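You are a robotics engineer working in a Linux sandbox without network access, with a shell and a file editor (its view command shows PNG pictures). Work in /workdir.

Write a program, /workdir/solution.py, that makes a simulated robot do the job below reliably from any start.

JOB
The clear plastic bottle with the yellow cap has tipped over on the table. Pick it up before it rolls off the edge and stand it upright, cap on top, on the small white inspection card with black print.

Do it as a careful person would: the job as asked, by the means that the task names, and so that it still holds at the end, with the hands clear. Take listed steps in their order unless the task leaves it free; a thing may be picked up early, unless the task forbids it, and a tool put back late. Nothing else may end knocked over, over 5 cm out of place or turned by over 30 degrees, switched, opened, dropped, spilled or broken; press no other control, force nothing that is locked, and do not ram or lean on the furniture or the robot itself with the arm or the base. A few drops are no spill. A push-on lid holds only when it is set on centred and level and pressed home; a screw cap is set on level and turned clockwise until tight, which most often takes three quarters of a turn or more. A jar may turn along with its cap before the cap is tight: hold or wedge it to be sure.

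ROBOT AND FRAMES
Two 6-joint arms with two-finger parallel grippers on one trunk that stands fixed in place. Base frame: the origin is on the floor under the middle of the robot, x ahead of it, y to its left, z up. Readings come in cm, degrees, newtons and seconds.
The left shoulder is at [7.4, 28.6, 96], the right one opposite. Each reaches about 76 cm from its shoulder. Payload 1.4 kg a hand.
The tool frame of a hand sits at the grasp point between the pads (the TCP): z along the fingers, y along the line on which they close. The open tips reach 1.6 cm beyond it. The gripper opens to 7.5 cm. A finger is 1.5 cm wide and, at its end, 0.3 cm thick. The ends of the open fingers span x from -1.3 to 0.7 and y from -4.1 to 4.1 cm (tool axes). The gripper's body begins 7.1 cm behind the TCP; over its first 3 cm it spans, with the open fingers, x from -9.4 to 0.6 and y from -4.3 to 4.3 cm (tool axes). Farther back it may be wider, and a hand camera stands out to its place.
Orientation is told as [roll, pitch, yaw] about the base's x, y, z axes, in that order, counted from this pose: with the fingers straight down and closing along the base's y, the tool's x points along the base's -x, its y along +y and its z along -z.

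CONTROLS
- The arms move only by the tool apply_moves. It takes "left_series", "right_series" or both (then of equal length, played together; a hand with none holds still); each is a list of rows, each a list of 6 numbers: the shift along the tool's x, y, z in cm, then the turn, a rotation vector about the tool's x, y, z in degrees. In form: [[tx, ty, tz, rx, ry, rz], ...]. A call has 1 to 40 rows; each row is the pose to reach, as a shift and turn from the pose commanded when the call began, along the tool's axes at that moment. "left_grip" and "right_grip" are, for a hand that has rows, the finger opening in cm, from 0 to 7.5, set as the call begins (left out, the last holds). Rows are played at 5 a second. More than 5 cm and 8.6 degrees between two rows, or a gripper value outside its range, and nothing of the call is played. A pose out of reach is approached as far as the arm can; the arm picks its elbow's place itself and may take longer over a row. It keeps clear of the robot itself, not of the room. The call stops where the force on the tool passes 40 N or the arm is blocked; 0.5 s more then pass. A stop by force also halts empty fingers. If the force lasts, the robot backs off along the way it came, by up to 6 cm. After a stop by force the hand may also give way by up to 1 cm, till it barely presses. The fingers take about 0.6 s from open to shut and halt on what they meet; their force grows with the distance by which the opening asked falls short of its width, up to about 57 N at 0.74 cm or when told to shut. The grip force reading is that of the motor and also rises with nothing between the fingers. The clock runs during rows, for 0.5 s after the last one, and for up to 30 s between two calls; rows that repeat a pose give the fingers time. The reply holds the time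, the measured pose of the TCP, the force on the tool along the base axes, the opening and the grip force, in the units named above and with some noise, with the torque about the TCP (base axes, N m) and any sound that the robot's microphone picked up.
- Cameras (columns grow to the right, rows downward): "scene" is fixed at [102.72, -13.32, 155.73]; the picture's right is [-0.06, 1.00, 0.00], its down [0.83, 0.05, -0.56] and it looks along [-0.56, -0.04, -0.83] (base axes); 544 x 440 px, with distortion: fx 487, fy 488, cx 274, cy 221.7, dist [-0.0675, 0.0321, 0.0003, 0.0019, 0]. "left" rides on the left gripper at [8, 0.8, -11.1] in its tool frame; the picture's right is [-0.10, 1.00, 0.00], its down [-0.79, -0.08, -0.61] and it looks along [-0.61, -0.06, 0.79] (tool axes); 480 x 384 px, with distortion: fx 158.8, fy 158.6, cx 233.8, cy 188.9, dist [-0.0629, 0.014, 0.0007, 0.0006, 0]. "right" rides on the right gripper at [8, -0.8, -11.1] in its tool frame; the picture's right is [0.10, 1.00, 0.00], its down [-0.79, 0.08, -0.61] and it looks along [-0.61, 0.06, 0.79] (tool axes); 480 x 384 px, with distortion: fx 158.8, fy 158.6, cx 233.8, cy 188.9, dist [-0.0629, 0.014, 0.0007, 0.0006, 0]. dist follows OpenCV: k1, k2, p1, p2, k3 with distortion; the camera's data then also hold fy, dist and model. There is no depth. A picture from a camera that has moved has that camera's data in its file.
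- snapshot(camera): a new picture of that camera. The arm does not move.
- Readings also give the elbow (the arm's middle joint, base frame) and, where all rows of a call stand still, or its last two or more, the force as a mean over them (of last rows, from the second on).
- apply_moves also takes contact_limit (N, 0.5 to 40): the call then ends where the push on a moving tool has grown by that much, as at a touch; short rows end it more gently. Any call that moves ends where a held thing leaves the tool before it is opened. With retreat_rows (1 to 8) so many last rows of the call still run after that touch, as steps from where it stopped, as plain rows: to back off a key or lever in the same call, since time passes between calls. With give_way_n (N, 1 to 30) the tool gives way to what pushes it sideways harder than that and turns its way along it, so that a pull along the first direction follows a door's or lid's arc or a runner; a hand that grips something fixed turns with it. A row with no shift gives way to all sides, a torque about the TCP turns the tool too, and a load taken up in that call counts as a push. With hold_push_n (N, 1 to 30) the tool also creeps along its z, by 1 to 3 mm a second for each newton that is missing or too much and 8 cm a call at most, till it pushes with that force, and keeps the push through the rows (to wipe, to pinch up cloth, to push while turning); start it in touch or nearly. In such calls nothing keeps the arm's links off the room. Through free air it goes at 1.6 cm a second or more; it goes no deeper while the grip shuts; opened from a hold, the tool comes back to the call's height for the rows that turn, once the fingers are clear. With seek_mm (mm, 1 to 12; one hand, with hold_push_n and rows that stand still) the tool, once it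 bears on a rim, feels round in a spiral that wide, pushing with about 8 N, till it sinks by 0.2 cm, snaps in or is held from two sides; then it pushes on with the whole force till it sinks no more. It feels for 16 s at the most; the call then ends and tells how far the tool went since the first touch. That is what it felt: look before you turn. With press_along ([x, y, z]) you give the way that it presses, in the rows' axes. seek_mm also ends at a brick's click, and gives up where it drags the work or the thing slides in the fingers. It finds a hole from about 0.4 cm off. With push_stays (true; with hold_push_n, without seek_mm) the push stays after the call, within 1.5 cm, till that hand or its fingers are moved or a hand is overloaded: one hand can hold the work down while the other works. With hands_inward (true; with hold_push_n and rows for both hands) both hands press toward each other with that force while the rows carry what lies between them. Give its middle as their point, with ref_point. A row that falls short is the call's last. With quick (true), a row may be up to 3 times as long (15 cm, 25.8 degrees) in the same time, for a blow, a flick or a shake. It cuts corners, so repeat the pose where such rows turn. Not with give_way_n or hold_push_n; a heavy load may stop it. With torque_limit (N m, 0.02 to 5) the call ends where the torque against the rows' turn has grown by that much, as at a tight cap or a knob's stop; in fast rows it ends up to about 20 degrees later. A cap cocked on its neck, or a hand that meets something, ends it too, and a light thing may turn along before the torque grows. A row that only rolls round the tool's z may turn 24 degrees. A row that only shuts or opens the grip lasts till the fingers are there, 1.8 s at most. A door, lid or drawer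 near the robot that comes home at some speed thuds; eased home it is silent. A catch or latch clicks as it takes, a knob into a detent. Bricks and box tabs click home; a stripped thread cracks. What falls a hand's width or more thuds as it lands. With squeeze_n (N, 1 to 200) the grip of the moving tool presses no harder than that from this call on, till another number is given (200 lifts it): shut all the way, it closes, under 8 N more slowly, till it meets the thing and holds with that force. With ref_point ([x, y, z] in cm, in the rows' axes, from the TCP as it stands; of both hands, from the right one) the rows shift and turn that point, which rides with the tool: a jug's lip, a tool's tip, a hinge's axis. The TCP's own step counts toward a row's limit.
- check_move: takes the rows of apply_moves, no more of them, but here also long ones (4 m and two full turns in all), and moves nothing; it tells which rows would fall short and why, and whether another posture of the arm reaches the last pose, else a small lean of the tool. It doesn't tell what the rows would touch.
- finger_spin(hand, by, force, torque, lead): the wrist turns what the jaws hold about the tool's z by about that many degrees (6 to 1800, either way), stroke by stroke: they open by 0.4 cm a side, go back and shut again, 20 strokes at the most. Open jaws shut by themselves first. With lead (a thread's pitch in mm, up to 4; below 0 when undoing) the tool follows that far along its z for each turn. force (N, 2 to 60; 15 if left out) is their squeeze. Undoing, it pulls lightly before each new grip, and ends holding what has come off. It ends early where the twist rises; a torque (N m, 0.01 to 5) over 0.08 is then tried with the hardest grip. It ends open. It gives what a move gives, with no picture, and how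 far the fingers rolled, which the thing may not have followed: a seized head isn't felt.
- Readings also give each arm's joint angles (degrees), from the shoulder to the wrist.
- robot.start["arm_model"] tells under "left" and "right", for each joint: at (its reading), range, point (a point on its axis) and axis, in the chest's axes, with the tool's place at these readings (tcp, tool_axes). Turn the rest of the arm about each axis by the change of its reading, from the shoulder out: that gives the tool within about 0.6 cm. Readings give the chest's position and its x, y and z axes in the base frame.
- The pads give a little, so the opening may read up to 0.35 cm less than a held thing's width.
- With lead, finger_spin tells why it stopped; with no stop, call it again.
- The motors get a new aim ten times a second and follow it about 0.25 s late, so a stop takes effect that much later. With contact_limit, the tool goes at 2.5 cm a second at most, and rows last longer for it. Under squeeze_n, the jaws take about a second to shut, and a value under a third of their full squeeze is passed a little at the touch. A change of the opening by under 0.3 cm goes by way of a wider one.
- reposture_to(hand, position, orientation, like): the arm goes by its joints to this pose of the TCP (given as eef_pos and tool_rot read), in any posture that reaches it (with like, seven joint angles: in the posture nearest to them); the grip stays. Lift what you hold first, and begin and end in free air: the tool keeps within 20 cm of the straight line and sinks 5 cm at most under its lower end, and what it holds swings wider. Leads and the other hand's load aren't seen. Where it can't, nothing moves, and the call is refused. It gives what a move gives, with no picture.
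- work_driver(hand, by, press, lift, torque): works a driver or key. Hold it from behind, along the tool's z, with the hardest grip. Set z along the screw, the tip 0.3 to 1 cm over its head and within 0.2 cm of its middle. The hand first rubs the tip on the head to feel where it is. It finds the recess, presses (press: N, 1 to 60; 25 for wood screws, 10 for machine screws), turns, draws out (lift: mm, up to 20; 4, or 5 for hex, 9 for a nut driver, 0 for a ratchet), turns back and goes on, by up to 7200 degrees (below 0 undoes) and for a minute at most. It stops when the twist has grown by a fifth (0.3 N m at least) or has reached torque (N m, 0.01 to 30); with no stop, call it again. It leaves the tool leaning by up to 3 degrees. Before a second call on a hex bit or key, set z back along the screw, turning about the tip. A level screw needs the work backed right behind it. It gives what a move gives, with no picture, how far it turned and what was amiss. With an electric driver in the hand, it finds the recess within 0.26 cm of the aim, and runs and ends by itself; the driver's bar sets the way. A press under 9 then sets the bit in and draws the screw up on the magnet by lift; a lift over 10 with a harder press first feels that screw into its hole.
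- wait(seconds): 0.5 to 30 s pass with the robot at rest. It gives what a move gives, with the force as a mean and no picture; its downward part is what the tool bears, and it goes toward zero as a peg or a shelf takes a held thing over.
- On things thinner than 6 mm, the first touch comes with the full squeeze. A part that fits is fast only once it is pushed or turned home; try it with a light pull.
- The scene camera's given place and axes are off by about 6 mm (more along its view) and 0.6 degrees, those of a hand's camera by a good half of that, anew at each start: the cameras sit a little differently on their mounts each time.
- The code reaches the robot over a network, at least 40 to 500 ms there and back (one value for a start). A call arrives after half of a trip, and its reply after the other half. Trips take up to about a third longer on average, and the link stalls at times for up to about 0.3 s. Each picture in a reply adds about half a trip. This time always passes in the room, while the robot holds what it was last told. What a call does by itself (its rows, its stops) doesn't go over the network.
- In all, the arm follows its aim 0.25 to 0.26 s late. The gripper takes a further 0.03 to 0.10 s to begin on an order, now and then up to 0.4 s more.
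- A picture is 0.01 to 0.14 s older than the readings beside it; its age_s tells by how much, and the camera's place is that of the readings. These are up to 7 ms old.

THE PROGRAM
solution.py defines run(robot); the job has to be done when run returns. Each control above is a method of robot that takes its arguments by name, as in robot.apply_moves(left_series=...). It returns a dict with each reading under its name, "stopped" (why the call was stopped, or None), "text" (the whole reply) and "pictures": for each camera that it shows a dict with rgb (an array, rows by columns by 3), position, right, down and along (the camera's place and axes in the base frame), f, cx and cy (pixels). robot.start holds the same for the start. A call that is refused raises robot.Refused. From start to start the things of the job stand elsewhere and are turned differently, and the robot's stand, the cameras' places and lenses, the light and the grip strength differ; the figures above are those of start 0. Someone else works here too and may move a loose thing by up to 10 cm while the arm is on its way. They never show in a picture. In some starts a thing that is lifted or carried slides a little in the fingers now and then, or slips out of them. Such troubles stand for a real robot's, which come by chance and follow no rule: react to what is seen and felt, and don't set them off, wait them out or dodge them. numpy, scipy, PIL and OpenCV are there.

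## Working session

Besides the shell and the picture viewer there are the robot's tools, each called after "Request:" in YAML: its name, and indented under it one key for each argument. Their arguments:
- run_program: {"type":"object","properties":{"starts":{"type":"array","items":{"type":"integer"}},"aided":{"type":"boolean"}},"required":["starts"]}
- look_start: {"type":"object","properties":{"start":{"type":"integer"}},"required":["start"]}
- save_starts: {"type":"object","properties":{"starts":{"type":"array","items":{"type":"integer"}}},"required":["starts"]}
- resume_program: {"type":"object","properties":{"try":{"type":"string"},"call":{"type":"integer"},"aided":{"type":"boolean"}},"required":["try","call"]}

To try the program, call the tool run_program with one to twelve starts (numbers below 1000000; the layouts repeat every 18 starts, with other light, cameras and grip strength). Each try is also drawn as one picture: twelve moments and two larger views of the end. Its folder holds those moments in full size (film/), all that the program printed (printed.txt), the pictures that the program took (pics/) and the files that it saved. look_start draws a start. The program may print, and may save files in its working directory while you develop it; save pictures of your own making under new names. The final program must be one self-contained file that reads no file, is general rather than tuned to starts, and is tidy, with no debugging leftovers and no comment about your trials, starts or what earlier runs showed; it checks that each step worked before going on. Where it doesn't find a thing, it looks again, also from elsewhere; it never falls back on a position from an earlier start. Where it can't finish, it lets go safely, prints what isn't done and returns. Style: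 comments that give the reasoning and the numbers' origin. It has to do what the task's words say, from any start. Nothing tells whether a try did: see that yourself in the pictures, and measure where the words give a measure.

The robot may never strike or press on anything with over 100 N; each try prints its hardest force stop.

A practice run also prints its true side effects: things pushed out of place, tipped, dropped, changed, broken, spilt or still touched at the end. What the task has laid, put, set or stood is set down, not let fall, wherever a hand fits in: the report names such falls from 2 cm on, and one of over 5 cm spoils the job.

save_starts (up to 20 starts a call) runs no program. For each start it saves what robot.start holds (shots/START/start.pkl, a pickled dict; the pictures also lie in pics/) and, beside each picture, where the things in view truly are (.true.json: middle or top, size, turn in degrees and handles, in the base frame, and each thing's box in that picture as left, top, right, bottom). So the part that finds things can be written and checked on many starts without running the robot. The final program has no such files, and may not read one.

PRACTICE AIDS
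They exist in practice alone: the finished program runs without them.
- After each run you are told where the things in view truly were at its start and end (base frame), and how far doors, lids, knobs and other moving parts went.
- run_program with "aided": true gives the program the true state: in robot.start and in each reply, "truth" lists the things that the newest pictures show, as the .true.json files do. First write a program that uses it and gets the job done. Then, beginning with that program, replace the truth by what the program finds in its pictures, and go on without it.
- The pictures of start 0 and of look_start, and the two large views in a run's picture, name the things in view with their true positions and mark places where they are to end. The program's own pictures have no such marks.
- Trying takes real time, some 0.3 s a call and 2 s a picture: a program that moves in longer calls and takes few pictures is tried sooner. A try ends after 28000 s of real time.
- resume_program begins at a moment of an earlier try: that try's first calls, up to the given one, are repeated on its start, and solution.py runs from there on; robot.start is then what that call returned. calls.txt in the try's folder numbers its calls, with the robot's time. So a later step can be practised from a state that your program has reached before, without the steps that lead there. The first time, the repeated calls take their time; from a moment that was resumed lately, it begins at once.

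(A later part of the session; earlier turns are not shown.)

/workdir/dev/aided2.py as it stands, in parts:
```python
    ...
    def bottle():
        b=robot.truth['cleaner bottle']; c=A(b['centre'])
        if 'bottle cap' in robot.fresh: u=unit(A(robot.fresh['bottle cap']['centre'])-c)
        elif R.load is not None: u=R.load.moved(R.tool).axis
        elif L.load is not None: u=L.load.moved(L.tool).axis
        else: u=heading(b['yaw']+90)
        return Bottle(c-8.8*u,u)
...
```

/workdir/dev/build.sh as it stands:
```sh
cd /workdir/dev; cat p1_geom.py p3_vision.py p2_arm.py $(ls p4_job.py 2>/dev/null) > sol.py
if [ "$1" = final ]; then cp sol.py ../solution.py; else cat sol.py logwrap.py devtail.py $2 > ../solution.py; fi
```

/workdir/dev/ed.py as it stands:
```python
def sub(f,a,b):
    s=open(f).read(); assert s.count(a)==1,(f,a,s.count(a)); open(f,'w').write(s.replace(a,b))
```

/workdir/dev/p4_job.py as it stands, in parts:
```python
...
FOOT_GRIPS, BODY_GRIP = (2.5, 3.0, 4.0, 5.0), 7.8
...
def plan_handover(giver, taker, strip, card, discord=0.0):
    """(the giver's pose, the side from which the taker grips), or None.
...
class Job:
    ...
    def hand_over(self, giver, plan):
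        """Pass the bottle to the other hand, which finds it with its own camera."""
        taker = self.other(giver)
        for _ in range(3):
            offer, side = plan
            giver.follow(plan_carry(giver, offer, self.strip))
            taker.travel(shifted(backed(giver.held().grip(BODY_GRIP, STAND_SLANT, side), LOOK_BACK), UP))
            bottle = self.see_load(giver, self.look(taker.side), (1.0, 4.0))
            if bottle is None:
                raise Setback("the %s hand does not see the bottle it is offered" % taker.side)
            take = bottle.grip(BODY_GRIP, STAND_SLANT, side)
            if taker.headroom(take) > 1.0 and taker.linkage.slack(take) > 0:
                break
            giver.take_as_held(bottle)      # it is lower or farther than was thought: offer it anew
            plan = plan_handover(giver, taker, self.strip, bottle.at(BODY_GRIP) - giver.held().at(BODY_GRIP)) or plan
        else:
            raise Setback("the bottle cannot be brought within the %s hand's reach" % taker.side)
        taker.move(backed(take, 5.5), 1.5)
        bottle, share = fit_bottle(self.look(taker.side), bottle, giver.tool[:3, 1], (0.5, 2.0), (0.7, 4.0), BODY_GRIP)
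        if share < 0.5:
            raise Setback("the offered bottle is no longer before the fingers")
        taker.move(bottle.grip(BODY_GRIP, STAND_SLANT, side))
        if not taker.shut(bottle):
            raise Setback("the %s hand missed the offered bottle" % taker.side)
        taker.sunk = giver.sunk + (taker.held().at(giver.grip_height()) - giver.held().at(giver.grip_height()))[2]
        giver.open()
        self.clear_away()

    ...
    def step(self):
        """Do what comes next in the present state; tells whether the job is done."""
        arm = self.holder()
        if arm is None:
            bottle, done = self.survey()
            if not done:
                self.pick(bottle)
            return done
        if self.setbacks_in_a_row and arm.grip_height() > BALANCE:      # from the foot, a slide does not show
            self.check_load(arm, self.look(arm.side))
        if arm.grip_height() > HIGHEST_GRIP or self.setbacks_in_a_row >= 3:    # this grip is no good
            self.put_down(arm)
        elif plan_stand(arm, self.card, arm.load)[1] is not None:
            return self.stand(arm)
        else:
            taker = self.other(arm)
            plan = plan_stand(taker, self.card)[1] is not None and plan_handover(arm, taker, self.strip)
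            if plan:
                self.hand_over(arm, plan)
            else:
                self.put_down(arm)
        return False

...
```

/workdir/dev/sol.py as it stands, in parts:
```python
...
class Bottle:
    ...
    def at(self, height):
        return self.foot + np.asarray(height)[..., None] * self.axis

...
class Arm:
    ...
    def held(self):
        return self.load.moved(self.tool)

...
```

```bash
cd /workdir/dev && cat p3_vision.py; cat ev10.py; cat logwrap.py devtail.py
```

```text
# ---------------------------------------------------------------------------
# Finding the bottle, the card and the table's edge in a picture
# ---------------------------------------------------------------------------
SEARCH_X, SEARCH_Y = (42, 90), (-56, 56)    # all of the table that an arm can reach
TILE = 8                                    # over so many cm an outline keeps its shape in the picture
# Steps, in log colour, that surely mark an outline: about half of what the things show.
BODY_STEP, CAP_STEP, CARD_STEP = 0.07, 0.35, 0.55
CARD_SHARE = 0.8    # of the card's outline that has to be found: three sides out of four will not do
# A hand's camera sits up to a centimetre from its given place, as much as the fingers have to spare
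# round the bottle. It is located by their edges, here of the open right hand in the tool's frame
# (traced in its pictures; the left hand is the mirror image), among these shifts (right, down, along).
FINGER_EDGES = (((0.36, -4.09, 1.77), (1.06, -4.36, -2.04), (0.39, -6.23, -4.95), (0.47, -6.15, -6.53)),
                ((-0.31, -3.74, 1.87), (-4.07, -3.85, -3.09)), ((0.49, -2.6, -6.32), (0.41, -0.56, -6.3)),
                ((-0.54, -0.07, -6.9), (-0.27, 2.12, -7.03)), ((0.21, 3.15, -0.51), (-7.22, 4.7, -3.07)),
                ((-0.02, 4.42, 2.49), (1.45, 3.88, -2.28), (-0.05, 6.82, -4.82)),
                ((0.61, 6.3, -6.23), (-4.33, 6.49, -6.06)))
MOUNT_SHIFTS = np.mgrid[-1:1.01:0.1, -1:1.01:0.1, -2:2.01:0.2].reshape(3, -1).T


class View:
    """A picture with its camera model, and the arms that may hide things in it."""

    def __init__(self, picture, centres=np.zeros((0, 3)), radii=np.zeros(0)):
        self.picture, self.centres, self.radii = picture, centres, radii
        self.place = np.asarray(picture["position"], float)
        self.axes = np.array([picture["right"], picture["down"], picture["along"]], float)
        self.rgb = np.asarray(picture["rgb"], np.float32)
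        # Logarithms make steps independent of exposure and colour cast; the 12 calms the grain in the dark.
        self.log = np.log(cv2.GaussianBlur(self.rgb, (0, 0), 0.8) + 12)
        self.tint = self.log[..., 1] - self.log[..., 2]   # the amber plastic takes away some blue, the cap most of it
        self.light = self.log.min(axis=-1)                # only white things are bright in all three colours

    def project(self, points):
        picture = self.picture
        local = (points - self.place) @ self.axes.T
        depth = np.maximum(local[..., 2], 0.1)
        x, y = np.clip(local[..., 0] / depth, -3, 3), np.clip(local[..., 1] / depth, -3, 3)
        k1, k2, p1, p2, k3 = picture.get("dist", np.zeros(5))
        r = np.minimum(x * x + y * y, 4.5)      # the polynomial holds only out to the picture's corners
        radial = 1 + r * (k1 + r * (k2 + r * k3))
        u = x * radial + 2 * p1 * x * y + p2 * (r + 2 * x * x)
        v = y * radial + 2 * p2 * x * y + p1 * (r + 2 * y * y)
        return np.stack([picture["f"] * u + picture["cx"], picture.get("fy", picture["f"]) * v + picture["cy"]], -1)

    def scale(self, points):
        """Pixels per cm at these points."""
        return self.picture["f"] / np.maximum((points - self.place) @ self.axes[2], 4.0)

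    def frames(self, pixels):
        return np.all((pixels > 3) & (pixels < np.array(self.tint.shape[::-1]) - 4), axis=-1)

    def shows(self, points):
        """Which points lie in the picture with no arm in front of them."""
        rays = points - self.place
        along = unit(rays) @ (self.centres - self.place).T
        beside = np.sum((self.centres - self.place) ** 2, axis=-1) - along ** 2
        hidden = (beside < (self.radii + 0.3) ** 2) & (along > 2) & (along < np.linalg.norm(rays, axis=-1)[..., None])
        return self.frames(self.project(points)) & ~hidden.any(axis=-1)

    def within(self, frame):
        """The same camera, told in another frame."""
        view = copy.copy(self)
        view.place, view.axes = (self.place - frame[:3, 3]) @ frame[:3, :3], self.axes @ frame[:3, :3]
        return view

    def behind(self, bottle, margin=0.0):
        """The same view, in which the bottle hides things too: it bends what is seen through it."""
        view = copy.copy(self)
        view.centres = np.r_[self.centres, bottle.at(np.array([2.0, 4, 6, 8, 10, 13, 16]))]
        view.radii = np.r_[self.radii, margin + np.r_[[RADIUS] * 5, 2.2, 1.8]]
        return view

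    @staticmethod
    def sample(layer, pixels):
        flat = np.ascontiguousarray(pixels, np.float32).reshape(len(pixels), -1, 2)
        values = cv2.remap(layer, flat, None, cv2.INTER_LINEAR, borderMode=cv2.BORDER_REPLICATE)
        return values.reshape(pixels.shape[:-1] + layer.shape[2:])


def mount_votes(view, tool, outward):
    """How well the open fingers' edges match the picture for each of MOUNT_SHIFTS."""
    lines = [np.array(corners) * [1, -outward, 1] for corners in FINGER_EDGES]
    starts, ends = (carry(tool, np.concatenate([corners[part] for corners in lines])) for part in np.s_[:-1, 1:])
    sides = np.repeat(ends - starts, 8, axis=0)
    points = np.repeat(starts, 8, axis=0) + np.tile(np.linspace(0.06, 0.94, 8), len(starts))[:, None] * sides
    u, v = unit(view.project(points + 0.01 * sides) - view.project(points)).T
    # Directions go by their doubled angle, so it is all one whether the finger or the background is darker.
    gx, gy = (cv2.Sobel(view.log, cv2.CV_32F, *order) / 4 for order in ((1, 0), (0, 1)))
    strength = (dot(gx, gx) + dot(gy, gy) + 0.15 ** 2) ** 0.85
    grain = np.dstack([(dot(gx, gx) - dot(gy, gy)) / strength, 2 * dot(gx, gy) / strength])
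    pixels = view.project(points - (MOUNT_SHIFTS @ view.axes)[:, None])
    return dot(view.sample(grain, pixels), np.c_[v * v - u * u, -2 * u * v]).mean(axis=1)


def convex_outline(view, cloud, count):
    """Evenly spaced points on the outline of a convex solid, their outward normals, and the outline's pixels."""
    pixels = view.project(cloud).astype(np.float32)
    ring = cv2.convexHull(pixels, returnPoints=False)[:, 0]
    ring = np.r_[ring, ring[0]]
    run = np.r_[0, np.cumsum(np.linalg.norm(np.diff(pixels[ring], axis=0), axis=1))]
    marks = np.linspace(0, run[-1], 4 * count, endpoint=False)
    points = np.stack([np.interp(marks, run, cloud[ring, i]) for i in range(3)], axis=-1)
    along = unit(view.project(points[2::4]) - view.project(points[::4]))
    return points[1::4], along[:, ::-1] * [1, -1], pixels[ring]


def bottle_outline(view, bottle):
    """Points, normals and expected steps round the body and the cap."""
    first = unit(across(view.place - bottle.foot, bottle.axis))
    circle = heading(np.arange(0, 360, 12))[:, :2] @ [first, np.cross(bottle.axis, first)]
    body = [(0, FLAT), (0.3, RADIUS - 0.2), (1, RADIUS), (SHOULDER, RADIUS), (NECK, NECK_RADIUS)]
    cap = [(NECK, CAP_RADIUS), (LENGTH, CAP_RADIUS)]
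    solids = [convex_outline(view, np.concatenate([bottle.at(h) + r * circle for h, r in rims]), count)
              for rims, count in ((body, 60), (cap, 20))]
    parts = []
    for (points, normals, _), other, step in zip(solids, solids[::-1], (BODY_STEP, CAP_STEP)):
        free = np.array([cv2.pointPolygonTest(other[2], tuple(p), True) < -1.5 for p in view.project(points)])
        parts.append((points[free], normals[free], np.full(free.sum(), step)))
    return [np.concatenate(column) for column in zip(*parts)]


def card_outline(view, card):
    corners = carry(card, np.c_[CARD_SIZE / 2 * [[1, 1], [-1, 1], [-1, -1], [1, -1], [1, 1]], np.zeros(5)])
    sides = np.repeat(np.diff(corners, axis=0), 16, axis=0)
    points = np.repeat(corners[:4], 16, axis=0) + np.tile(np.linspace(0.08, 0.92, 16), 4)[:, None] * sides
    along = unit(view.project(points + 0.01 * sides) - view.project(points))
    return points, along[:, ::-1] * [-1, 1], np.full(len(points), CARD_STEP)


def outline(view, thing):
    """The layer in which a thing (a Bottle, or the card's pose) stands out, and its outline."""
    if isinstance(thing, Bottle):
        return (view.tint, *bottle_outline(view, thing))
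    return (view.light, *card_outline(view, thing))


def displaced(thing, frame):
    return thing.moved(frame) if isinstance(thing, Bottle) else frame @ thing


def match(view, thing, changes, blur, unseen=0.0):
    """How well the outline matches, to within `blur` cm, after each change of pose.

    A point counts 1 at best, and `unseen` where it is out of sight.
    """
    layer, points, normals, steps = outline(view, thing)
    if len(points) < 20:
        return np.zeros(len(changes))
    moved = carry(changes, points)
    pixels = view.project(moved)
    reach = normals * (1.5 + blur * view.scale(points))[:, None]
    step = view.sample(layer, pixels - reach) - view.sample(layer, pixels + reach)
    # Hidden points average 0 by themselves, so the slow test for them is needed only to count them otherwise.
    shown = view.shows(moved) if unseen else view.frames(pixels)
    return np.mean(np.where(shown, np.tanh(step / steps), unseen), axis=1)


def edges_near(view, thing, reach):
    """Outline points in sight, their normals, the pixels of the edges near them, and which edges are real."""
    layer, points, normals, steps = outline(view, thing)
    shown = view.shows(points)
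    offsets = np.arange(-reach - 4, reach + 4.1, 0.5)
    pixels = view.project(points)[:, None] + offsets[:, None] * normals[:, None]
    # The mean over 3 px inside less that over 3 px outside; of several edges the nearer is preferred.
    step = ndimage.correlate1d(view.sample(layer, pixels), np.r_[[1] * 6, 0, 0, 0, [-1] * 6] / 6, axis=1)
    merit = np.sqrt(np.maximum(step, 0)) * np.maximum(1 - 0.5 * (offsets / reach) ** 2, 0) * (abs(offsets) <= reach)
    best = merit.argmax(axis=1)
    real = step[np.arange(len(best)), best] > 0.6 * steps
    # Blur shifts a step in log colour toward its dark side; the plain colours give its true place.
    slope = np.sum(np.gradient(view.sample(view.rgb, pixels), axis=1) ** 2, axis=-1) + 1e-6
    weight = slope * np.exp(-0.5 * ((offsets - offsets[best, None]) / 2.0) ** 4)
    found = view.project(points) + (weight @ offsets / weight.sum(axis=1))[:, None] * normals
    return points[shown], normals[shown], found[shown], real[shown]


def fit(view, guess, pivot, spread):
    """Fit a thing's outline to the picture; gives the thing and the share of its outline that was found.

    `spread` tells how far the guess may be off: three shifts (cm) along and
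    three turns (degrees) about the axes of the frame `pivot`.
    """
    back = np.linalg.inv(pivot)

    def change(x):
        x = x * spread
        return pivot @ pose(turn(x[..., 3:]), x[..., :3]) @ back

    def misses(x):
        return dot(view.project(carry(change(x), points)) - found, normals)

    def residuals(x):
        # Neighbouring points err together, hence the low weight; far misses count less (Cauchy).
        return np.r_[0.8 * misses(x)[real] / np.hypot(1, misses(x)[real] / (0.35 * reach)), x]

    tries = np.r_[np.zeros((1, 6)), np.random.default_rng(0).normal(size=(1500, 6))]
    # Much of the card is often out of sight; that must not pull it toward poses that would show more of it.
    unseen = 0.0 if isinstance(guess, Bottle) else 0.7
    x = tries[np.argmax(match(view, guess, change(tries), 0.35, unseen) - 0.008 * dot(tries, tries))]
    for reach in (10, 6, 4, 3):
        points, normals, found, real = edges_near(view, displaced(guess, change(x)), reach)
        if real.sum() < 10:
            return guess, 0.0
        points = carry(np.linalg.inv(change(x)), points)
        x = optimize.least_squares(residuals, x, max_nfev=15).x
    return displaced(guess, change(x)), np.mean(real & (abs(misses(x)) < 1.5))


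def in_sight(view, thing):
    """The share of a thing's outline that is neither hidden nor outside the picture."""
    return view.shows(outline(view, thing)[1]).mean()


def search(view, layer, step, height, shapes):
    """The best matches anywhere on the table; `shapes` are centred on the origin, which goes to `height`."""
    grid = np.mgrid[slice(*SEARCH_X), slice(*SEARCH_Y)].reshape(2, -1).T
    places = np.c_[grid, np.full(len(grid), height)]
    places = places[view.shows(places)]
    if len(places) < 100:
        return []
    values = view.sample(cv2.dilate(layer, np.ones((3, 3))), view.project(places))
    places = places[values > np.percentile(values, 25) + step]
    tiles = places[:, :2] // TILE
    hits = []
    for tile in np.unique(tiles, axis=0):
        here = places[np.all(tiles == tile, axis=1)]
        middle = here.mean(axis=0)
        changes = pose(np.eye(3), here - middle)
        scores = np.array([match(view, displaced(shape, pose(np.eye(3), middle)), changes, 0.6) for shape in shapes])
        shape, place = np.unravel_index(scores.argmax(), scores.shape)
        hits.append((scores.max(), displaced(shapes[shape], pose(np.eye(3), here[place]))))
    return [thing for score, thing in sorted(hits, key=lambda hit: -hit[0])[:6] if score > 0.3]


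def fit_bottle(view, guess, firm, firm_spread, loose_spread, height=LENGTH / 2):
    """Fit the bottle; each spread is (cm, degrees), the firm one toward the direction `firm`."""
    firm = unit(across(firm, guess.axis))
    pivot = pose(np.stack([firm, np.cross(guess.axis, firm), guess.axis], axis=-1), guess.at(height))
    spread = [firm_spread[0], loose_spread[0], loose_spread[0], loose_spread[1], firm_spread[1], 0]
    return fit(view, guess, pivot, np.array(spread))


def cap_shown(view, bottle):
    """The share of the cap's place that is much yellower than the body."""
    cap = bottle.at(LENGTH - 1.2) + np.mgrid[-1:2, -1:2, -1:2].reshape(3, -1).T * 0.9
    body = view.sample(view.tint, view.project(bottle.at(np.linspace(1, SHOULDER, 9))))
    return np.mean(view.sample(view.tint, view.project(cap)) > np.median(body) + 0.6 * CAP_STEP)


def find_bottle(view, spread):
    """The bottle anywhere on the table, or None. It may lie or stand or, rarely, lean on the rim of its foot."""
    usual = [Bottle(-4.0 * axis, axis) for axis in heading(np.arange(0, 360, 15))] + [Bottle(-RADIUS * UP, UP)]
    leaning = [Bottle(-2.1 * axis, axis) for axis in turn(BEVEL * heading(np.arange(0, 360, 45))) @ UP]
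    best, merit = None, 0.75       # the outline laid on the wrong way round reaches about 0.6
    for shapes, doubt in ((usual, 0.0), (leaning, 0.12)):
        for guess in search(view, view.tint, BODY_STEP, TABLE_Z + RADIUS, shapes):
            if is_upright(guess):
                loose = 1.0, spread[1] + angle(guess.axis, UP) / 6
                bottle, share = fit_bottle(view, guess, heading(0.0), loose, loose)
            else:
                bottle, share = fit_bottle(view, guess, UP, spread, (1.5, 7.0))
            score = share * np.sqrt(in_sight(view, bottle)) + 0.25 * cap_shown(view, bottle) - doubt
            if score > merit:
                best, merit = bottle, score
        if merit > 1.0:
            break
    return best


def find_card(view, spread, last_seen):
    """The card's pose, or None.

    Any white corner makes half a card, so well over half of the outline has to
    be found. Less will do only to confirm that it lies where it was last seen.
    """
    shapes = [pose(turn(yaw * UP), np.zeros(3)) for yaw in range(0, 180, 12)]
    guesses = [(guess, 0.65) for guess in search(view, view.light, CARD_STEP, CARD_Z, shapes)]
    if last_seen is not None:
        guesses.append((last_seen, 0.3))
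    for guess, needed in guesses:
        card, share = fit(view, guess, guess, np.array([1.2, 1.2, spread[0], spread[1], spread[1], 6.0]))
        if share > CARD_SHARE and share * in_sight(view, card) > needed:
            return card
    return None


def find_edge(view, on_table):
    """The x of the table's front edge, before a place known to be on the table; None if it is unclear.

    The robot faces the table squarely, so the edge is the first step in colour
    that runs all along y. The median takes out the top's mottling and the things on it.
    """
    xs = np.arange(on_table, on_table - 25, -0.25)
    x, y = np.meshgrid(xs, np.arange(-45, 45.0), indexing="ij")
    places = np.stack([x, y, np.full(x.shape, TABLE_Z)], axis=-1)
    colour = np.log(view.sample(view.rgb, view.project(places)) + 12)
    shown = view.shows(places)
    both = shown[3:] & shown[:-3]
    steps = np.array([np.abs(np.median(row[seen], axis=0)).max() if seen.sum() > 25 else 0.0
                      for row, seen in zip(colour[3:] - colour[:-3], both)])
    peaks = np.flatnonzero((steps > max(0.08, 0.4 * steps.max())) & (steps == ndimage.maximum_filter1d(steps, 5)))
    return xs[peaks[0]] - 0.375 if len(peaks) else None


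def find_clutter(view, edge, bottle, card, height=TABLE_Z):
    """Places on the table's front strip where something shows other than its bare top, the bottle or the card."""
    grid = np.mgrid[edge + 2:edge + STRIP - 2, slice(*SEARCH_Y)].reshape(2, -1).T
    places = np.c_[grid, np.full(len(grid), height)]
    off_card = np.any(abs(carry(np.linalg.inv(card), places)[:, :2]) > CARD_SIZE / 2 + 3, axis=1)
    steep = unit(view.place - places)[:, 2] > 0.4       # a grazing look misplaces things
    places = places[view.behind(bottle, 0.9).shows(places) & off_card & steep]
    if not len(places):
        return places
    colour = view.sample(view.log, view.project(places))
    return places[(colour - np.median(colour, axis=0)).max(axis=1) > 0.6]    # the mottling stays under 0.4
import pickle,time,os,numpy as np, sol as S
from common import load
np.set_printoptions(precision=1,suppress=True,linewidth=190)
class R: pass
if not os.path.exists('/tmp/sv.pkl'):
    out={}
    for n in range(18):
        r=R(); r.start,t=load(n); j=S.Job(r); b,_=j.survey(); out[n]=(b.foot,b.axis,j.card,j.edge,j.strip.clutter,t['cleaner bottle']['centre'])
    pickle.dump(out,open('/tmp/sv.pkl','wb'))
D=pickle.load(open('/tmp/sv.pkl','rb')); Z=[]
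for n in range(18):
    r=R(); r.start,t=load(n); j=S.Job(r); f,a,j.card,j.edge,cl,c=D[n]; b=S.on_table(S.Bottle(f,a))
    pen=b.at(9.)+np.c_[np.full(14,-11.3),np.arange(-6,8.),np.zeros(14)]
    j.strip=S.Strip(j.edge,np.r_[cl,pen])
    cost,arm,grip,ch=S.plan_pick(j.arms,b,j.card,j.edge); T=S.pick_pose(arm,b,*grip); arm.load=b.moved(np.linalg.inv(T)); tk=j.other(arm)
    t0=time.time()
    try: p=S.plan_handover(arm,tk,j.strip,j.card)
    except Exception: p=S.plan_handover(arm,tk,j.strip)
    dt=time.time()-t0
    if p is None: print(n,'none'); continue
    h=arm.load.moved(p[0]); take=h.grip(S.BODY_GRIP,S.STAND_SLANT,p[1]); sp=h.at(np.linspace(2,16,8))
    dc=np.linalg.norm(np.maximum(abs(S.carry(np.linalg.inv(j.card),sp)[:,:2])-S.CARD_SIZE/2,0),axis=1).min()
    dp=S.cdist(sp[:,:2],pen[:,:2]).min(); Z.append((h.at(6.5)[2],dp,dc,sp[0,0]-j.edge))
    print(str(n).rjust(2),'edge %.0f'%j.edge,np.array(grip),'com',h.at(6.5),'yaw %3.0f rise %2.0f side %2.0f'%(np.degrees(np.arctan2(h.axis[1],h.axis[0])),np.degrees(np.arcsin(h.axis[2])),S.angle(p[1],S.across(S.UP,h.axis))),'pad %3.0f'%np.degrees(np.arcsin(p[0][2,1])),'pen %.1f card %.1f in %.1f'%(dp,dc,sp[0,0]-j.edge),'room g %.1f t %.1f'%(arm.headroom(p[0],arm.load),tk.headroom(take)),'slack %.0f %.0f spare %.1f'%(arm.linkage.slack(p[0]),tk.linkage.slack(take),tk.linkage.spare(take)),tk.linkage.solve(take)[0].round(),'%.2f'%dt)
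print(np.mean(Z,0),np.min(Z,0),np.max(Z,0)); print(tk.linkage.low,tk.linkage.high)


import pickle, traceback
np.set_printoptions(precision=1,suppress=True,linewidth=170)
class Spy:
    def __init__(s,robot):
        s._r=robot; s.start=robot.start; s.Refused=robot.Refused; s.log=[]; s.tag='start'; s.rd=dict(robot.start); s.truth={}; s.note(robot.start,'start',{})
    def note(s,r,name,kw):
        s.rd.update({k:v for k,v in r.items() if k!='pictures'})
        s.fresh={t['name']:t for t in r.get('truth') or []}; s.truth.update(s.fresh)
        st=[f.name for f in traceback.extract_stack()]; st=st[st.index('run')+1:-2] if 'run' in st else st
        tool={h:pose(Rotation.from_euler('xyz',s.rd[h+'_tool_rot'],degrees=True).as_matrix()@FINGERS_DOWN,s.rd[h+'_eef_pos']) for h in('left','right')}
        s.log.append(dict(tag=s.tag,name=name,kw=dict(kw),r=r,truth=s.fresh,tool=tool,stack=st,time=s.rd['time_s'],gap={h:s.rd[h+'_finger_gap'] for h in tool}))
    def __getattr__(s,n):
        def f(**kw):
            r=getattr(s._r,n)(**kw); s.note(r,n,kw); return r
        return f
    def save(s): pickle.dump(s.log,open('log.pkl','wb'))

_run=run; _fit=fit; FITS=[]
def fit(view,guess,pivot,spread):
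    t,s=_fit(view,guess,pivot,spread); st=[f.name for f in traceback.extract_stack()][-5:-1]
    FITS.append(dict(i=len(SPY.log)-1,share=s,stack=st,place=view.place,thing=(t.foot,t.axis) if isinstance(t,Bottle) else t,guess=(guess.foot,guess.axis) if isinstance(t,Bottle) else guess))
    return t,s
def run(robot):
    global SPY
    SPY=Spy(robot); FITS.clear()
    try: _run(SPY)
    finally: SPY.save(); pickle.dump(FITS,open('fits.pkl','wb'))
```

```bash
cd /workdir/dev && diff p4_job.bak p4_job.py; cat st.py dr.py tx.py; cat inject.py
```

```text
117c117
< def plan_handover(giver, taker, strip, discord=0.0):
---
> def plan_handover(giver, taker, strip, card, discord=0.0):
120,124c120,124
<     The bottle points slantwise to the taker's side, low over the table and well
<     inside its edge, so that a slip is a short fall. The giver holds it from
<     above; the taker comes from the robot's side, a quarter turn round the
<     bottle, where the two hands are farthest apart. `discord` leads from a place
<     by the giver's readings to the same place by the taker's.
---
>     The bottle points slantwise to the taker's side, low over a bare part of the
>     table and well inside its edge, so that a slip is a short and harmless fall.
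>     The giver holds it from above; the taker comes from the robot's side, a
>     quarter turn round the bottle, where the two hands are farthest apart.
>     `discord` leads from a place by the giver's readings to the same place by the taker's.
126,127c126,127
<     inside, y, z, yaw, rise, lean, apart = combinations(
<         range(1, 12), [-6, -2, 2, 6], [83, 84.5, 86, 87.5], [45, 55, 65], [10, 20, 30], [-12, 0, 12], [70, 85])
---
>     inside, y, yaw, rise, lean, apart = combinations(
>         range(1, 14), range(-8, 13, 2), [45, 55, 65, 75], [0, 6, 12, 20], [-10, 0, 10], [70, 85])
130c130
<     bottles = Bottle(np.c_[strip.edge + inside, way * y, z], axis)
---
>     bottles = Bottle(np.c_[strip.edge + inside, way * y, np.full(len(y), TABLE_Z + 8)], axis)
133a134,136
>     # The giver has seen the table from close by, and needs a centimetre less over it.
>     lift = HEADROOM - np.minimum(giver.headroom(gives, giver.load) + 1.0, taker.headroom(takes))
>     gives, takes = shifted(gives, lift[:, None] * UP), shifted(takes, lift[:, None] * UP)
136,139c139,141
<     room = np.minimum(giver.headroom(gives, giver.load), taker.headroom(takes))
<     cost = (0.8 * bottles.at(BODY_GRIP)[:, 2] - 0.4 * inside + 1.5 * strip.hazard(bottles) + yaw / 20 - apart / 15
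<             + np.maximum(25 - slack, 0) / 4)
<     cost[(slack < 12) | (room < HEADROOM) | (strip.overshoot(bottles) > -2)] = np.inf
---
>     cost = (1.2 * (bottles.at(BALANCE)[:, 2] + lift) - 0.3 * inside + 1.5 * strip.hazard(bottles)
>             + 0.8 * over_card(bottles, card) + yaw / 20 - apart / 15 + np.maximum(25 - slack, 0) / 4)
>     cost[(slack < 12) | (strip.overshoot(bottles) > -2)] = np.inf
143a146,152
> 
> 
> def over_card(bottles, card):
>     """By how many cm each bottle, seen from above, is too near the card to miss it if it fell."""
>     spine = np.stack([bottles.at(height) for height in np.linspace(2, LENGTH - 2, 6)], axis=-2)
>     outside = np.maximum(abs(carry(np.linalg.inv(card), spine)[..., :2]) - CARD_SIZE / 2, 0)
>     return np.maximum(RADIUS + 1.5 - np.linalg.norm(outside, axis=-1).min(axis=-1), 0)
from ft import *
import glob
np.set_printoptions(precision=1,suppress=True,linewidth=190)
for pat in sys.argv[1:]:
  for f in sorted(glob.glob(f'/workdir/runs/{pat}/log.pkl')):
    run=f.split('/')[-2]; L,F=fits(run)
    def last(*keys):
        for e in L[::-1]:
            if e['name']=='apply_moves' and all(k in e['stack'] for k in keys): return e
    def tb(e): return e['truth'].get('cleaner bottle',{}) if e else {}
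    a,b,c=last('stand','travel') or last('stand','convey'),last('stand','move'),last('touch_down')
    B=[x for x in F if 'aim_at_card' in x['stack'] and isinstance(x['t'],S.Bottle)]; C=[x for x in F if 'aim_at_card' in x['stack'] and not isinstance(x['t'],S.Bottle)]
    sw=lambda x: np.degrees(np.cross(x['g'].axis,x['t'].axis)@x['e']['tool'][x['cam']][:3,1])
    t=L[-1]['truth']; 
    off=np.subtract(t['cleaner bottle']['centre'],t['inspection card']['centre'])[:2] if 'inspection card' in t and 'cleaner bottle' in t else None
    print(run,'tilt',[tb(e).get('tilt') for e in(a,b,c)],'z',[round(tb(e).get('centre',[0,0,85])[2]-85,1) for e in(a,b,c)],'swivel',np.array([sw(x) for x in B[-2:]]),'share',[round(x['share'],2) for x in B[-2:]+C[-2:]],'card n',np.degrees(C[-1]['t'][:2,2]),'off',off)
import pickle,glob,sys,numpy as np, sol as S
np.set_printoptions(precision=1,suppress=True,linewidth=220)
for f in sorted(sum((glob.glob(f'/workdir/runs/{p}/log.pkl') for p in sys.argv[1:]),[])):
    L=pickle.load(open(f,'rb')); held={}; forced=False
    for i,e in enumerate(L):
        if e['name']!='apply_moves': continue
        h='left' if 'left_series' in e['kw'] else 'right'; t=e['truth'].get('cleaner bottle'); T=e['tool'][h]
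        if 'open' in e['stack']: held.pop(h,None); continue
        if e['kw'].get(h+'_grip')==6.6: forced=True
        ok=2<e['gap'][h]<7 and e['r'][h+'_grasp_force']>10
        if 'shut' in e['stack'] and ok and t:
            cap=[x['truth'].get('bottle cap') for x in L[max(i-3,0):i+1] if 'bottle cap' in x['truth']]
            ax=S.unit(np.subtract(cap[-1]['centre'],t['centre'])) if cap else S.unit(S.across(T[:3,2],S.UP))
            held[h]=(np.linalg.inv(T)@np.r_[t['centre'],1],T[:3,:3].T@ax,e['time']); forced=False
        elif h in held and not ok:
            c,ax,t0=held.pop(h); c=(T@c)[:3]; ax=T[:3,:3]@ax
            later=[x['truth']['cleaner bottle'] for x in L[i:i+5] if 'cleaner bottle' in x['truth']]
            if not later or later[-1]['centre'][2]>80: continue
            d=np.subtract(later[-1]['centre'],c); n=S.unit(np.cross(S.UP,ax)); P=L[i-1]['tool'][h]; rows=len(e['kw'][h+'_series'])
            v=(T[:3,3]-P[:3,3])/rows*5
            print(f.split('/')[-2].ljust(13),str(i).rjust(3),h[0],'forced ' if forced else 'natural',c,'yaw %4.0f rise %3.0f slant %3.0f padtilt %4.0f'%(np.degrees(np.arctan2(ax[1],ax[0])),np.degrees(np.arcsin(ax[2])),S.angle(ax,T[:3,2]),np.degrees(np.arcsin(T[2,1]*np.sign(T[:3,1]@n)))),'v_n %5.1f'%(v@n),'roll %5.1f along %5.1f'%(d@n,d@S.unit(S.across(ax,S.UP))))
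import pickle,glob,re,collections,sys
keys=collections.Counter()
for f in sorted(glob.glob(f'/workdir/runs/{sys.argv[1]}/log.pkl')):
    L=pickle.load(open(f,'rb'))
    for i,e in enumerate(L):
        if not isinstance(e,dict) or e.get('name')!='apply_moves': continue
        keys.update(e['r'].keys())
        for l in e['r']['text'].split('\n'):
            if not re.match(r'(time_s|left_|right_|chest|\w+ joints allow)',l): print(f.split('/')[-2],i,'/'.join(e.get('stack',[])[-5:-2]),[len(v) for k,v in e['kw'].items() if 'series' in k],l[:400],'| stopped:',bool(e['r']['stopped']))
print([k for k,n in keys.items() if n<max(keys.values())])

# practice only: faults put in on purpose to exercise the recovery paths
import zlib
_run2=run
def run(robot):
    rng=np.random.default_rng(zlib.crc32(robot.start['pictures']['scene']['rgb'].tobytes())+SEED)
    test=TESTS[rng.integers(len(TESTS))]; once=[True]; keep={k:getattr(Job,k) for k in('survey','touch_down','step','aim_at_card')}; fol=Arm.follow
    by=heading(rng.uniform(0,360))*rng.uniform(3,10); part=rng.uniform(.3,1)
    count=[0]; at=rng.integers(1,16)
    print('TEST',test,by[:2] if test in('bottle','card') else round(part,2))
    def first():
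        was=once[0]; once[0]=False; return was
    def survey(self):
        b,done=keep['survey'](self)
        if test=='bottle' and first(): b=Bottle(b.foot+by*[-1 if by[0]>2 else 1,1,1],b.axis)
        if test=='card' and first(): self.card=shifted(self.card,by*[-1 if self.card[0,3]+by[0]>76 else 1,1,1])
        return b,done
    def touch_down(arm,goal):
        if test=='beside' and first():
            goal=shifted(goal,np.array([0,-11.5,0])); arm.move(shifted(goal,2*UP))
        return keep['touch_down'](arm,goal)
    def follow(self,path,resting=False,grip=None):
        if self.load is not None and len(path)>15 and test==self.side and first():
            n=int(len(path)*part); fol(self,path[:n]); load=self.load; self.load=None
            self.send(np.array([self.aim]*3),grip=6.6); self.send(np.array([self.aim]*3),grip=0.0); self.load=load; path=path[n-1:]
        count[0]+=1
        if test=='adrift' and count[0]>=at and first():
            fol(self,path[:len(path)//2+1],resting,grip); print('adrift at',[f.name for f in traceback.extract_stack()][-5:-1])
            self.aim,self.adrift=self.linkage.tool_at(self.linkage.solve(self.tool)[0]-self.sag()),True; raise Setback('test')
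        return fol(self,path,resting,grip)
    def step(self):
        if test=='put' and self.holder() is not None and first(): self.put_down(self.holder()); return False
        return keep['step'](self)
    Job.survey=survey; Job.touch_down=staticmethod(touch_down); Job.step=step; Arm.follow=follow
    try: _run2(robot)
    finally:
        Job.survey=keep['survey']; Job.touch_down=staticmethod(keep['touch_down']); Job.step=keep['step']; Arm.follow=fol
```

```bash
cd /workdir/dev && python - <<'E'
from ed import sub
sub('p4_job.py',"""            plan = plan_handover(giver, taker, self.strip, bottle.at(BODY_GRIP) - giver.held().at(BODY_GRIP)) or plan
""","""            discord = bottle.at(BODY_GRIP) - giver.held().at(BODY_GRIP)
            plan = plan_handover(giver, taker, self.strip, self.card, discord) or plan
""")
sub('p4_job.py',"plan_handover(arm, taker, self.strip)\n","plan_handover(arm, taker, self.strip, self.card)\n")
E
sh build.sh && python ev10.py
```

```text
 0 edge 57 [ 3. 24. -8.] com [66.9  4.1 84.8] yaw -65 rise  6 side 75 pad -10 pen 6.1 card 17.8 in 7.8 room g 2.0 t 3.3 slack 31 24 spare 2.9 [ 18.  75.  55. -21.  60.  81.] 0.17
 1 edge 57 [ 5. 48. -4.] com [65.9  4.5 82.9] yaw -65 rise 20 side 71 pad  -0 pen 6.5 card 0.0 in 6.8 room g 2.0 t 3.0 slack 27 26 spare 3.3 [21. 70. 57. -9. 69. 68.] 0.14
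 2 edge 58 [ 4. 24. -8.] com [68.   5.8 84.9] yaw -75 rise  6 side 80 pad  10 pen 6.0 card 12.4 in 8.5 room g 2.2 t 3.0 slack 24 30 spare 3.7 [ 22.  75.  59. -32.  73.  85.] 0.15
 3 edge 53 [ 5. 51.  0.] com [64.2  1.  83. ] yaw -55 rise 20 side 76 pad  -9 pen 9.4 card 9.4 in 9.1 room g 2.0 t 3.0 slack 28 32 spare 4.0 [ 16.  70.  61. -14.  54.  61.] 0.15
 4 edge 58 [ 4. 24. -4.] com [68.1  5.8 84.9] yaw -75 rise  6 side 80 pad  10 pen 4.7 card 4.5 in 8.5 room g 2.2 t 3.0 slack 23 29 spare 3.6 [ 22.  75.  59. -32.  73.  85.] 0.15
 5 edge 50 [ 5. 39. -8.] com [65.  -1.2 83.8] yaw -55 rise 12 side 75 pad -10 pen 7.8 card 9.6 in 12.1 room g 3.2 t 3.0 slack 28 28 spare 3.6 [ 12.  72.  58. -15.  48.  67.] 0.15
 6 edge 51 [ 5. 36. -8.] com [65.1 -1.2 83.8] yaw -55 rise 12 side 75 pad -10 pen 7.1 card 8.8 in 11.1 room g 2.5 t 3.0 slack 34 28 spare 3.4 [ 12.  72.  58. -15.  48.  67.] 0.15
 7 edge 56 [ 5. 39. -8.] com [67.8  6.1 84.9] yaw -75 rise 20 side 95 pad   9 pen 5.7 card 7.3 in 10.5 room g 2.1 t 3.0 slack 27 31 spare 3.9 [ 22.  76.  60. -42.  72.  68.] 0.15
 8 edge 57 [ 5. 36. -4.] com [68.8  6.1 85.5] yaw -75 rise 20 side 95 pad   9 pen 6.0 card 17.7 in 10.5 room g 2.0 t 3.6 slack 22 24 spare 3.0 [ 22.  78.  55. -39.  72.  68.] 0.15
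 9 edge 60 [ 5. 39.  0.] com [68.   4.1 84.9] yaw -75 rise 20 side 95 pad   9 pen 7.3 card 6.5 in 6.5 room g 2.1 t 3.0 slack 23 35 spare 4.4 [ 20.  75.  63. -44.  70.  68.] 0.16
10 edge 57 [ 5. 45.  0.] com [66.9 -3.5 83.5] yaw -65 rise 20 side 81 pad   9 pen 8.4 card 4.9 in 7.8 room g 2.2 t 3.0 slack 25 42 spare 5.3 [ 12.  68.  67. -25.  57.  64.] 0.15
11 edge 56 [ 5. 51.  0.] com [63.3 -3.9 83.5] yaw -75 rise 20 side 81 pad   9 pen 20.4 card 2.4 in 6.5 room g 2.6 t 3.0 slack 26 47 spare 11.1 [ 15.  58.  91. -41.  69.  69.] 0.16
12 edge 56 [ 4. 33. -4.] com [67.6  5.9 84.3] yaw -75 rise 12 side 80 pad  10 pen 6.6 card 6.7 in 10.5 room g 2.1 t 3.0 slack 26 32 spare 4.0 [ 22.  73.  61. -29.  75.  79.] 0.18
13 edge 58 [ 4. 33. -8.] com [69.2  6.1 86.5] yaw -75 rise 20 side 95 pad   9 pen 6.3 card 16.7 in 10.5 room g 2.0 t 4.6 slack 24 22 spare 2.7 [ 22.  78.  53. -36.  71.  68.] 0.16
14 edge 55 [ 5. 48.  0.] com [67.   6.1 83.5] yaw -75 rise 20 side 81 pad   9 pen 6.6 card 3.0 in 10.5 room g 2.6 t 3.0 slack 22 35 spare 4.3 [ 24.  71.  63. -26.  78.  72.] 0.17
15 edge 57 [ 4. 36. -4.] com [69.3  6.1 85.8] yaw -75 rise 20 side 95 pad   9 pen 6.5 card 5.3 in 11.5 room g 2.0 t 3.9 slack 21 21 spare 2.6 [ 22.  79.  52. -37.  71.  68.] 0.17
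16 edge 52 [ 5. 51.  0.] com [62.8 -6.3 83. ] yaw -45 rise 20 side 76 pad  -9 pen 22.5 card 5.4 in 7.3 room g 2.0 t 3.0 slack 33 29 spare 3.7 [ 8. 69. 59. -2. 38. 47.] 0.16
17 edge 56 [ 5. 45.  0.] com [64.8 -3.  83.3] yaw -55 rise 20 side 76 pad  -9 pen 7.5 card 0.0 in 6.1 room g 2.0 t 3.3 slack 28 35 spare 4.4 [ 12.  68.  63. -13.  50.  58.] 0.14
[84.3  8.4  7.7  9. ] [82.9  4.7  0.   6.1] [86.5 22.5 17.8 12.1]
[-148.  -88.    2.  -88.    2. -118.] [173. 118. 175.  88. 178. 118.]
```

View /workdir/start0/pics/000_scene.png

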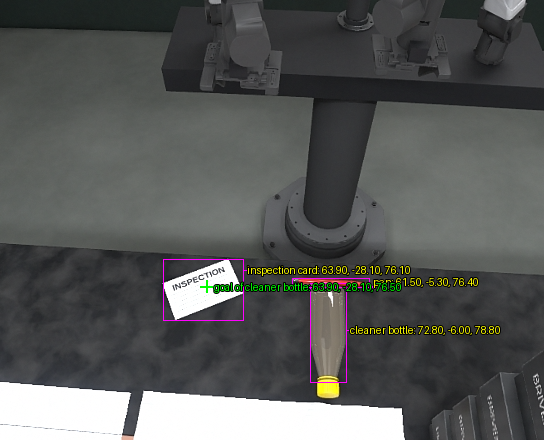

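Request:
run_program:
  starts: [120,121,122,123,124,125,126,127,128,129,130,131]
  aided: true

```text
start 120: the program ran to its end; ended at 102 s after 59 calls; force stops 0; side effects: none; picture: runs/022_start120/film.png
truly, at the start (base frame, cm): cleaner bottle middle [72.7, -0.9, 78.9], turned -89.0 degrees; inspection card middle [72.9, -14.1, 76.1], turned -164.0 degrees; pen middle [61.5, -0.1, 76.4], turned -90.0 degrees
truly, at the end (base frame, cm): cleaner bottle middle [73.0, -14.2, 85.0], turned -71.0 degrees; inspection card middle [72.9, -14.1, 76.1], turned -164.0 degrees; bottle cap middle [73.0, -14.2, 93.2], turned -71.0 degrees
Setback: the bottle slipped out of the left hand.
The bottle stands on the card.

start 121: the program ran to its end; ended at 76 s after 44 calls; force stops 0; side effects: none; picture: runs/022_start121/film.png
truly, at the start (base frame, cm): cleaner bottle middle [72.8, 0.9, 78.8], turned -90.0 degrees; inspection card middle [74.8, -23.4, 76.1], turned -178.0 degrees; pen middle [61.5, 1.6, 76.4], turned -90.0 degrees
truly, at the end (base frame, cm): cleaner bottle middle [75.0, -23.4, 85.0], turned -155.0 degrees; inspection card middle [74.7, -23.4, 76.1], turned -178.0 degrees; bottle cap middle [75.0, -23.4, 93.2], turned -155.0 degrees
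The bottle stands on the card.

start 122: the program ran to its end; ended at 78 s after 44 calls; force stops 0; side effects: none; picture: runs/022_start122/film.png
truly, at the start (base frame, cm): cleaner bottle middle [72.7, 11.9, 78.8], turned -90.0 degrees; inspection card middle [70.1, -11.4, 76.1], turned 32.0 degrees
truly, at the end (base frame, cm): cleaner bottle middle [70.6, -11.3, 85.0], turned -150.0 degrees; inspection card middle [70.0, -11.4, 76.1], turned 32.0 degrees; pen middle [61.5, 12.7, 76.4], turned -90.0 degrees; bottle cap middle [70.6, -11.3, 93.2], turned -150.0 degrees
The bottle stands on the card.

start 123: the program ran to its end; ended at 98 s after 55 calls; force stops 0; side effects: none; picture: runs/022_start123/film.png
truly, at the start (base frame, cm): cleaner bottle middle [72.8, 3.3, 78.8], turned -89.0 degrees; inspection card middle [69.6, -14.5, 76.1], turned -70.0 degrees; pen middle [61.5, 4.0, 76.4], turned -90.0 degrees
truly, at the end (base frame, cm): cleaner bottle middle [69.6, -14.5, 85.0], turned -150.0 degrees; inspection card middle [69.5, -14.6, 76.1], turned -70.0 degrees; bottle cap middle [69.6, -14.5, 93.2], turned -150.0 degrees
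Setback: the bottle slipped out of the left hand.
The bottle stands on the card.

start 124: the program ran to its end; ended at 75 s after 43 calls; force stops 0; side effects: none; picture: runs/022_start124/film.png
truly, at the start (base frame, cm): cleaner bottle middle [67.8, 24.5, 78.8], turned -90.0 degrees; inspection card middle [58.8, 6.9, 76.1], turned -26.0 degrees; pen middle [56.5, 25.3, 76.4], turned -90.0 degrees
truly, at the end (base frame, cm): cleaner bottle middle [58.7, 7.1, 85.0], turned -130.0 degrees; inspection card middle [58.6, 6.7, 76.1], turned -26.0 degrees; pen middle [56.5, 25.3, 76.4], turned -90.0 degrees; bottle cap middle [58.7, 7.1, 93.2], turned -130.0 degrees
Setback: the bottle has slid in the right hand.
The bottle stands on the card.

start 125: the program ran to its end; ended at 72 s after 41 calls; force stops 0; side effects: none; picture: runs/022_start125/film.png
truly, at the start (base frame, cm): cleaner bottle middle [72.8, 14.8, 78.8], turned -89.0 degrees; inspection card middle [71.2, -6.1, 76.1], turned 157.0 degrees; pen middle [61.5, 15.5, 76.4], turned -90.0 degrees
truly, at the end (base frame, cm): cleaner bottle middle [71.4, -6.0, 85.0], turned -136.0 degrees; inspection card middle [71.3, -6.2, 76.1], turned 157.0 degrees; pen middle [61.5, 15.5, 76.4], turned -90.0 degrees; bottle cap middle [71.4, -6.0, 93.2], turned -136.0 degrees
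The bottle stands on the card.

start 126: the program ran to its end; ended at 80 s after 45 calls; force stops 0; side effects: none; picture: runs/022_start126/film.png
truly, at the start (base frame, cm): cleaner bottle middle [72.8, -6.0, 78.8], turned -90.0 degrees; inspection card middle [63.9, -28.1, 76.1], turned 117.0 degrees; pen middle [61.5, -5.3, 76.4], turned -90.0 degrees
truly, at the end (base frame, cm): cleaner bottle middle [64.1, -28.0, 85.0], turned -134.0 degrees; inspection card middle [63.9, -28.1, 76.1], turned 117.0 degrees; bottle cap middle [64.1, -28.0, 93.2], turned -134.0 degrees; pen middle [61.5, -5.3, 76.4], turned -90.0 degrees
The bottle stands on the card.

start 127: the program ran to its end; ended at 70 s after 42 calls; force stops 0; side effects: none; picture: runs/022_start127/film.png
truly, at the start (base frame, cm): cleaner bottle middle [72.8, 19.5, 78.8], turned -90.0 degrees; inspection card middle [67.4, 1.0, 76.1], turned -147.0 degrees; pen middle [61.5, 20.2, 76.4], turned -90.0 degrees
truly, at the end (base frame, cm): cleaner bottle middle [67.7, 1.4, 85.0], turned -128.0 degrees; inspection card middle [67.3, 0.9, 76.1], turned -148.0 degrees; pen middle [61.5, 20.2, 76.4], turned -90.0 degrees; bottle cap middle [67.7, 1.4, 93.2], turned -128.0 degrees
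The bottle stands on the card.

start 128: the program ran to its end; ended at 91 s after 46 calls; force stops 0; side effects: none; picture: runs/022_start128/film.png
truly, at the start (base frame, cm): cleaner bottle middle [72.8, -1.4, 78.8], turned -90.0 degrees; inspection card middle [73.9, -17.5, 76.1], turned -165.0 degrees; pen middle [61.5, -0.7, 76.4], turned -90.0 degrees
truly, at the end (base frame, cm): cleaner bottle middle [73.4, -17.7, 85.0], turned -128.0 degrees; inspection card middle [73.8, -17.5, 76.1], turned -165.0 degrees; bottle cap middle [73.4, -17.7, 93.2], turned -128.0 degrees
The bottle stands on the card.

start 129: the program ran to its end; ended at 61 s after 39 calls; force stops 0; side effects: none; picture: runs/022_start129/film.png
truly, at the start (base frame, cm): cleaner bottle middle [67.8, 18.6, 78.8], turned -90.0 degrees; inspection card middle [58.3, -15.7, 76.1], turned 118.0 degrees
truly, at the end (base frame, cm): cleaner bottle middle [58.5, -15.7, 85.0], turned -148.0 degrees; inspection card middle [58.2, -15.7, 76.1], turned 118.0 degrees; bottle cap middle [58.5, -15.7, 93.2], turned -148.0 degrees; pen middle [56.5, 19.3, 76.4], turned -90.0 degrees
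The bottle stands on the card.

start 130: the program ran to its end; ended at 66 s after 43 calls; force stops 0; side effects: none; picture: runs/022_start130/film.png
truly, at the start (base frame, cm): cleaner bottle middle [72.8, 0.9, 78.8], turned -90.0 degrees; inspection card middle [71.7, -10.3, 76.1], turned 20.0 degrees; pen middle [61.5, 1.6, 76.4], turned -90.0 degrees
truly, at the end (base frame, cm): cleaner bottle middle [71.8, -10.3, 85.0], turned -121.0 degrees; inspection card middle [71.5, -10.4, 76.1], turned 20.0 degrees; bottle cap middle [71.8, -10.3, 93.2], turned -121.0 degrees
The bottle stands on the card.

start 131: the program ran to its end; ended at 76 s after 47 calls; force stops 0; side effects: none; picture: runs/022_start131/film.png
truly, at the start (base frame, cm): cleaner bottle middle [67.7, -6.3, 78.8], turned -90.0 degrees; inspection card middle [65.3, -25.1, 76.1], turned -110.0 degrees; pen middle [56.5, -5.6, 76.4], turned -90.0 degrees
truly, at the end (base frame, cm): cleaner bottle middle [65.3, -25.2, 85.0], turned -142.0 degrees; inspection card middle [64.9, -25.1, 76.1], turned -110.0 degrees; bottle cap middle [65.3, -25.2, 93.2], turned -142.0 degrees; pen middle [56.5, -5.6, 76.4], turned -90.0 degrees
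The bottle stands on the card.
```

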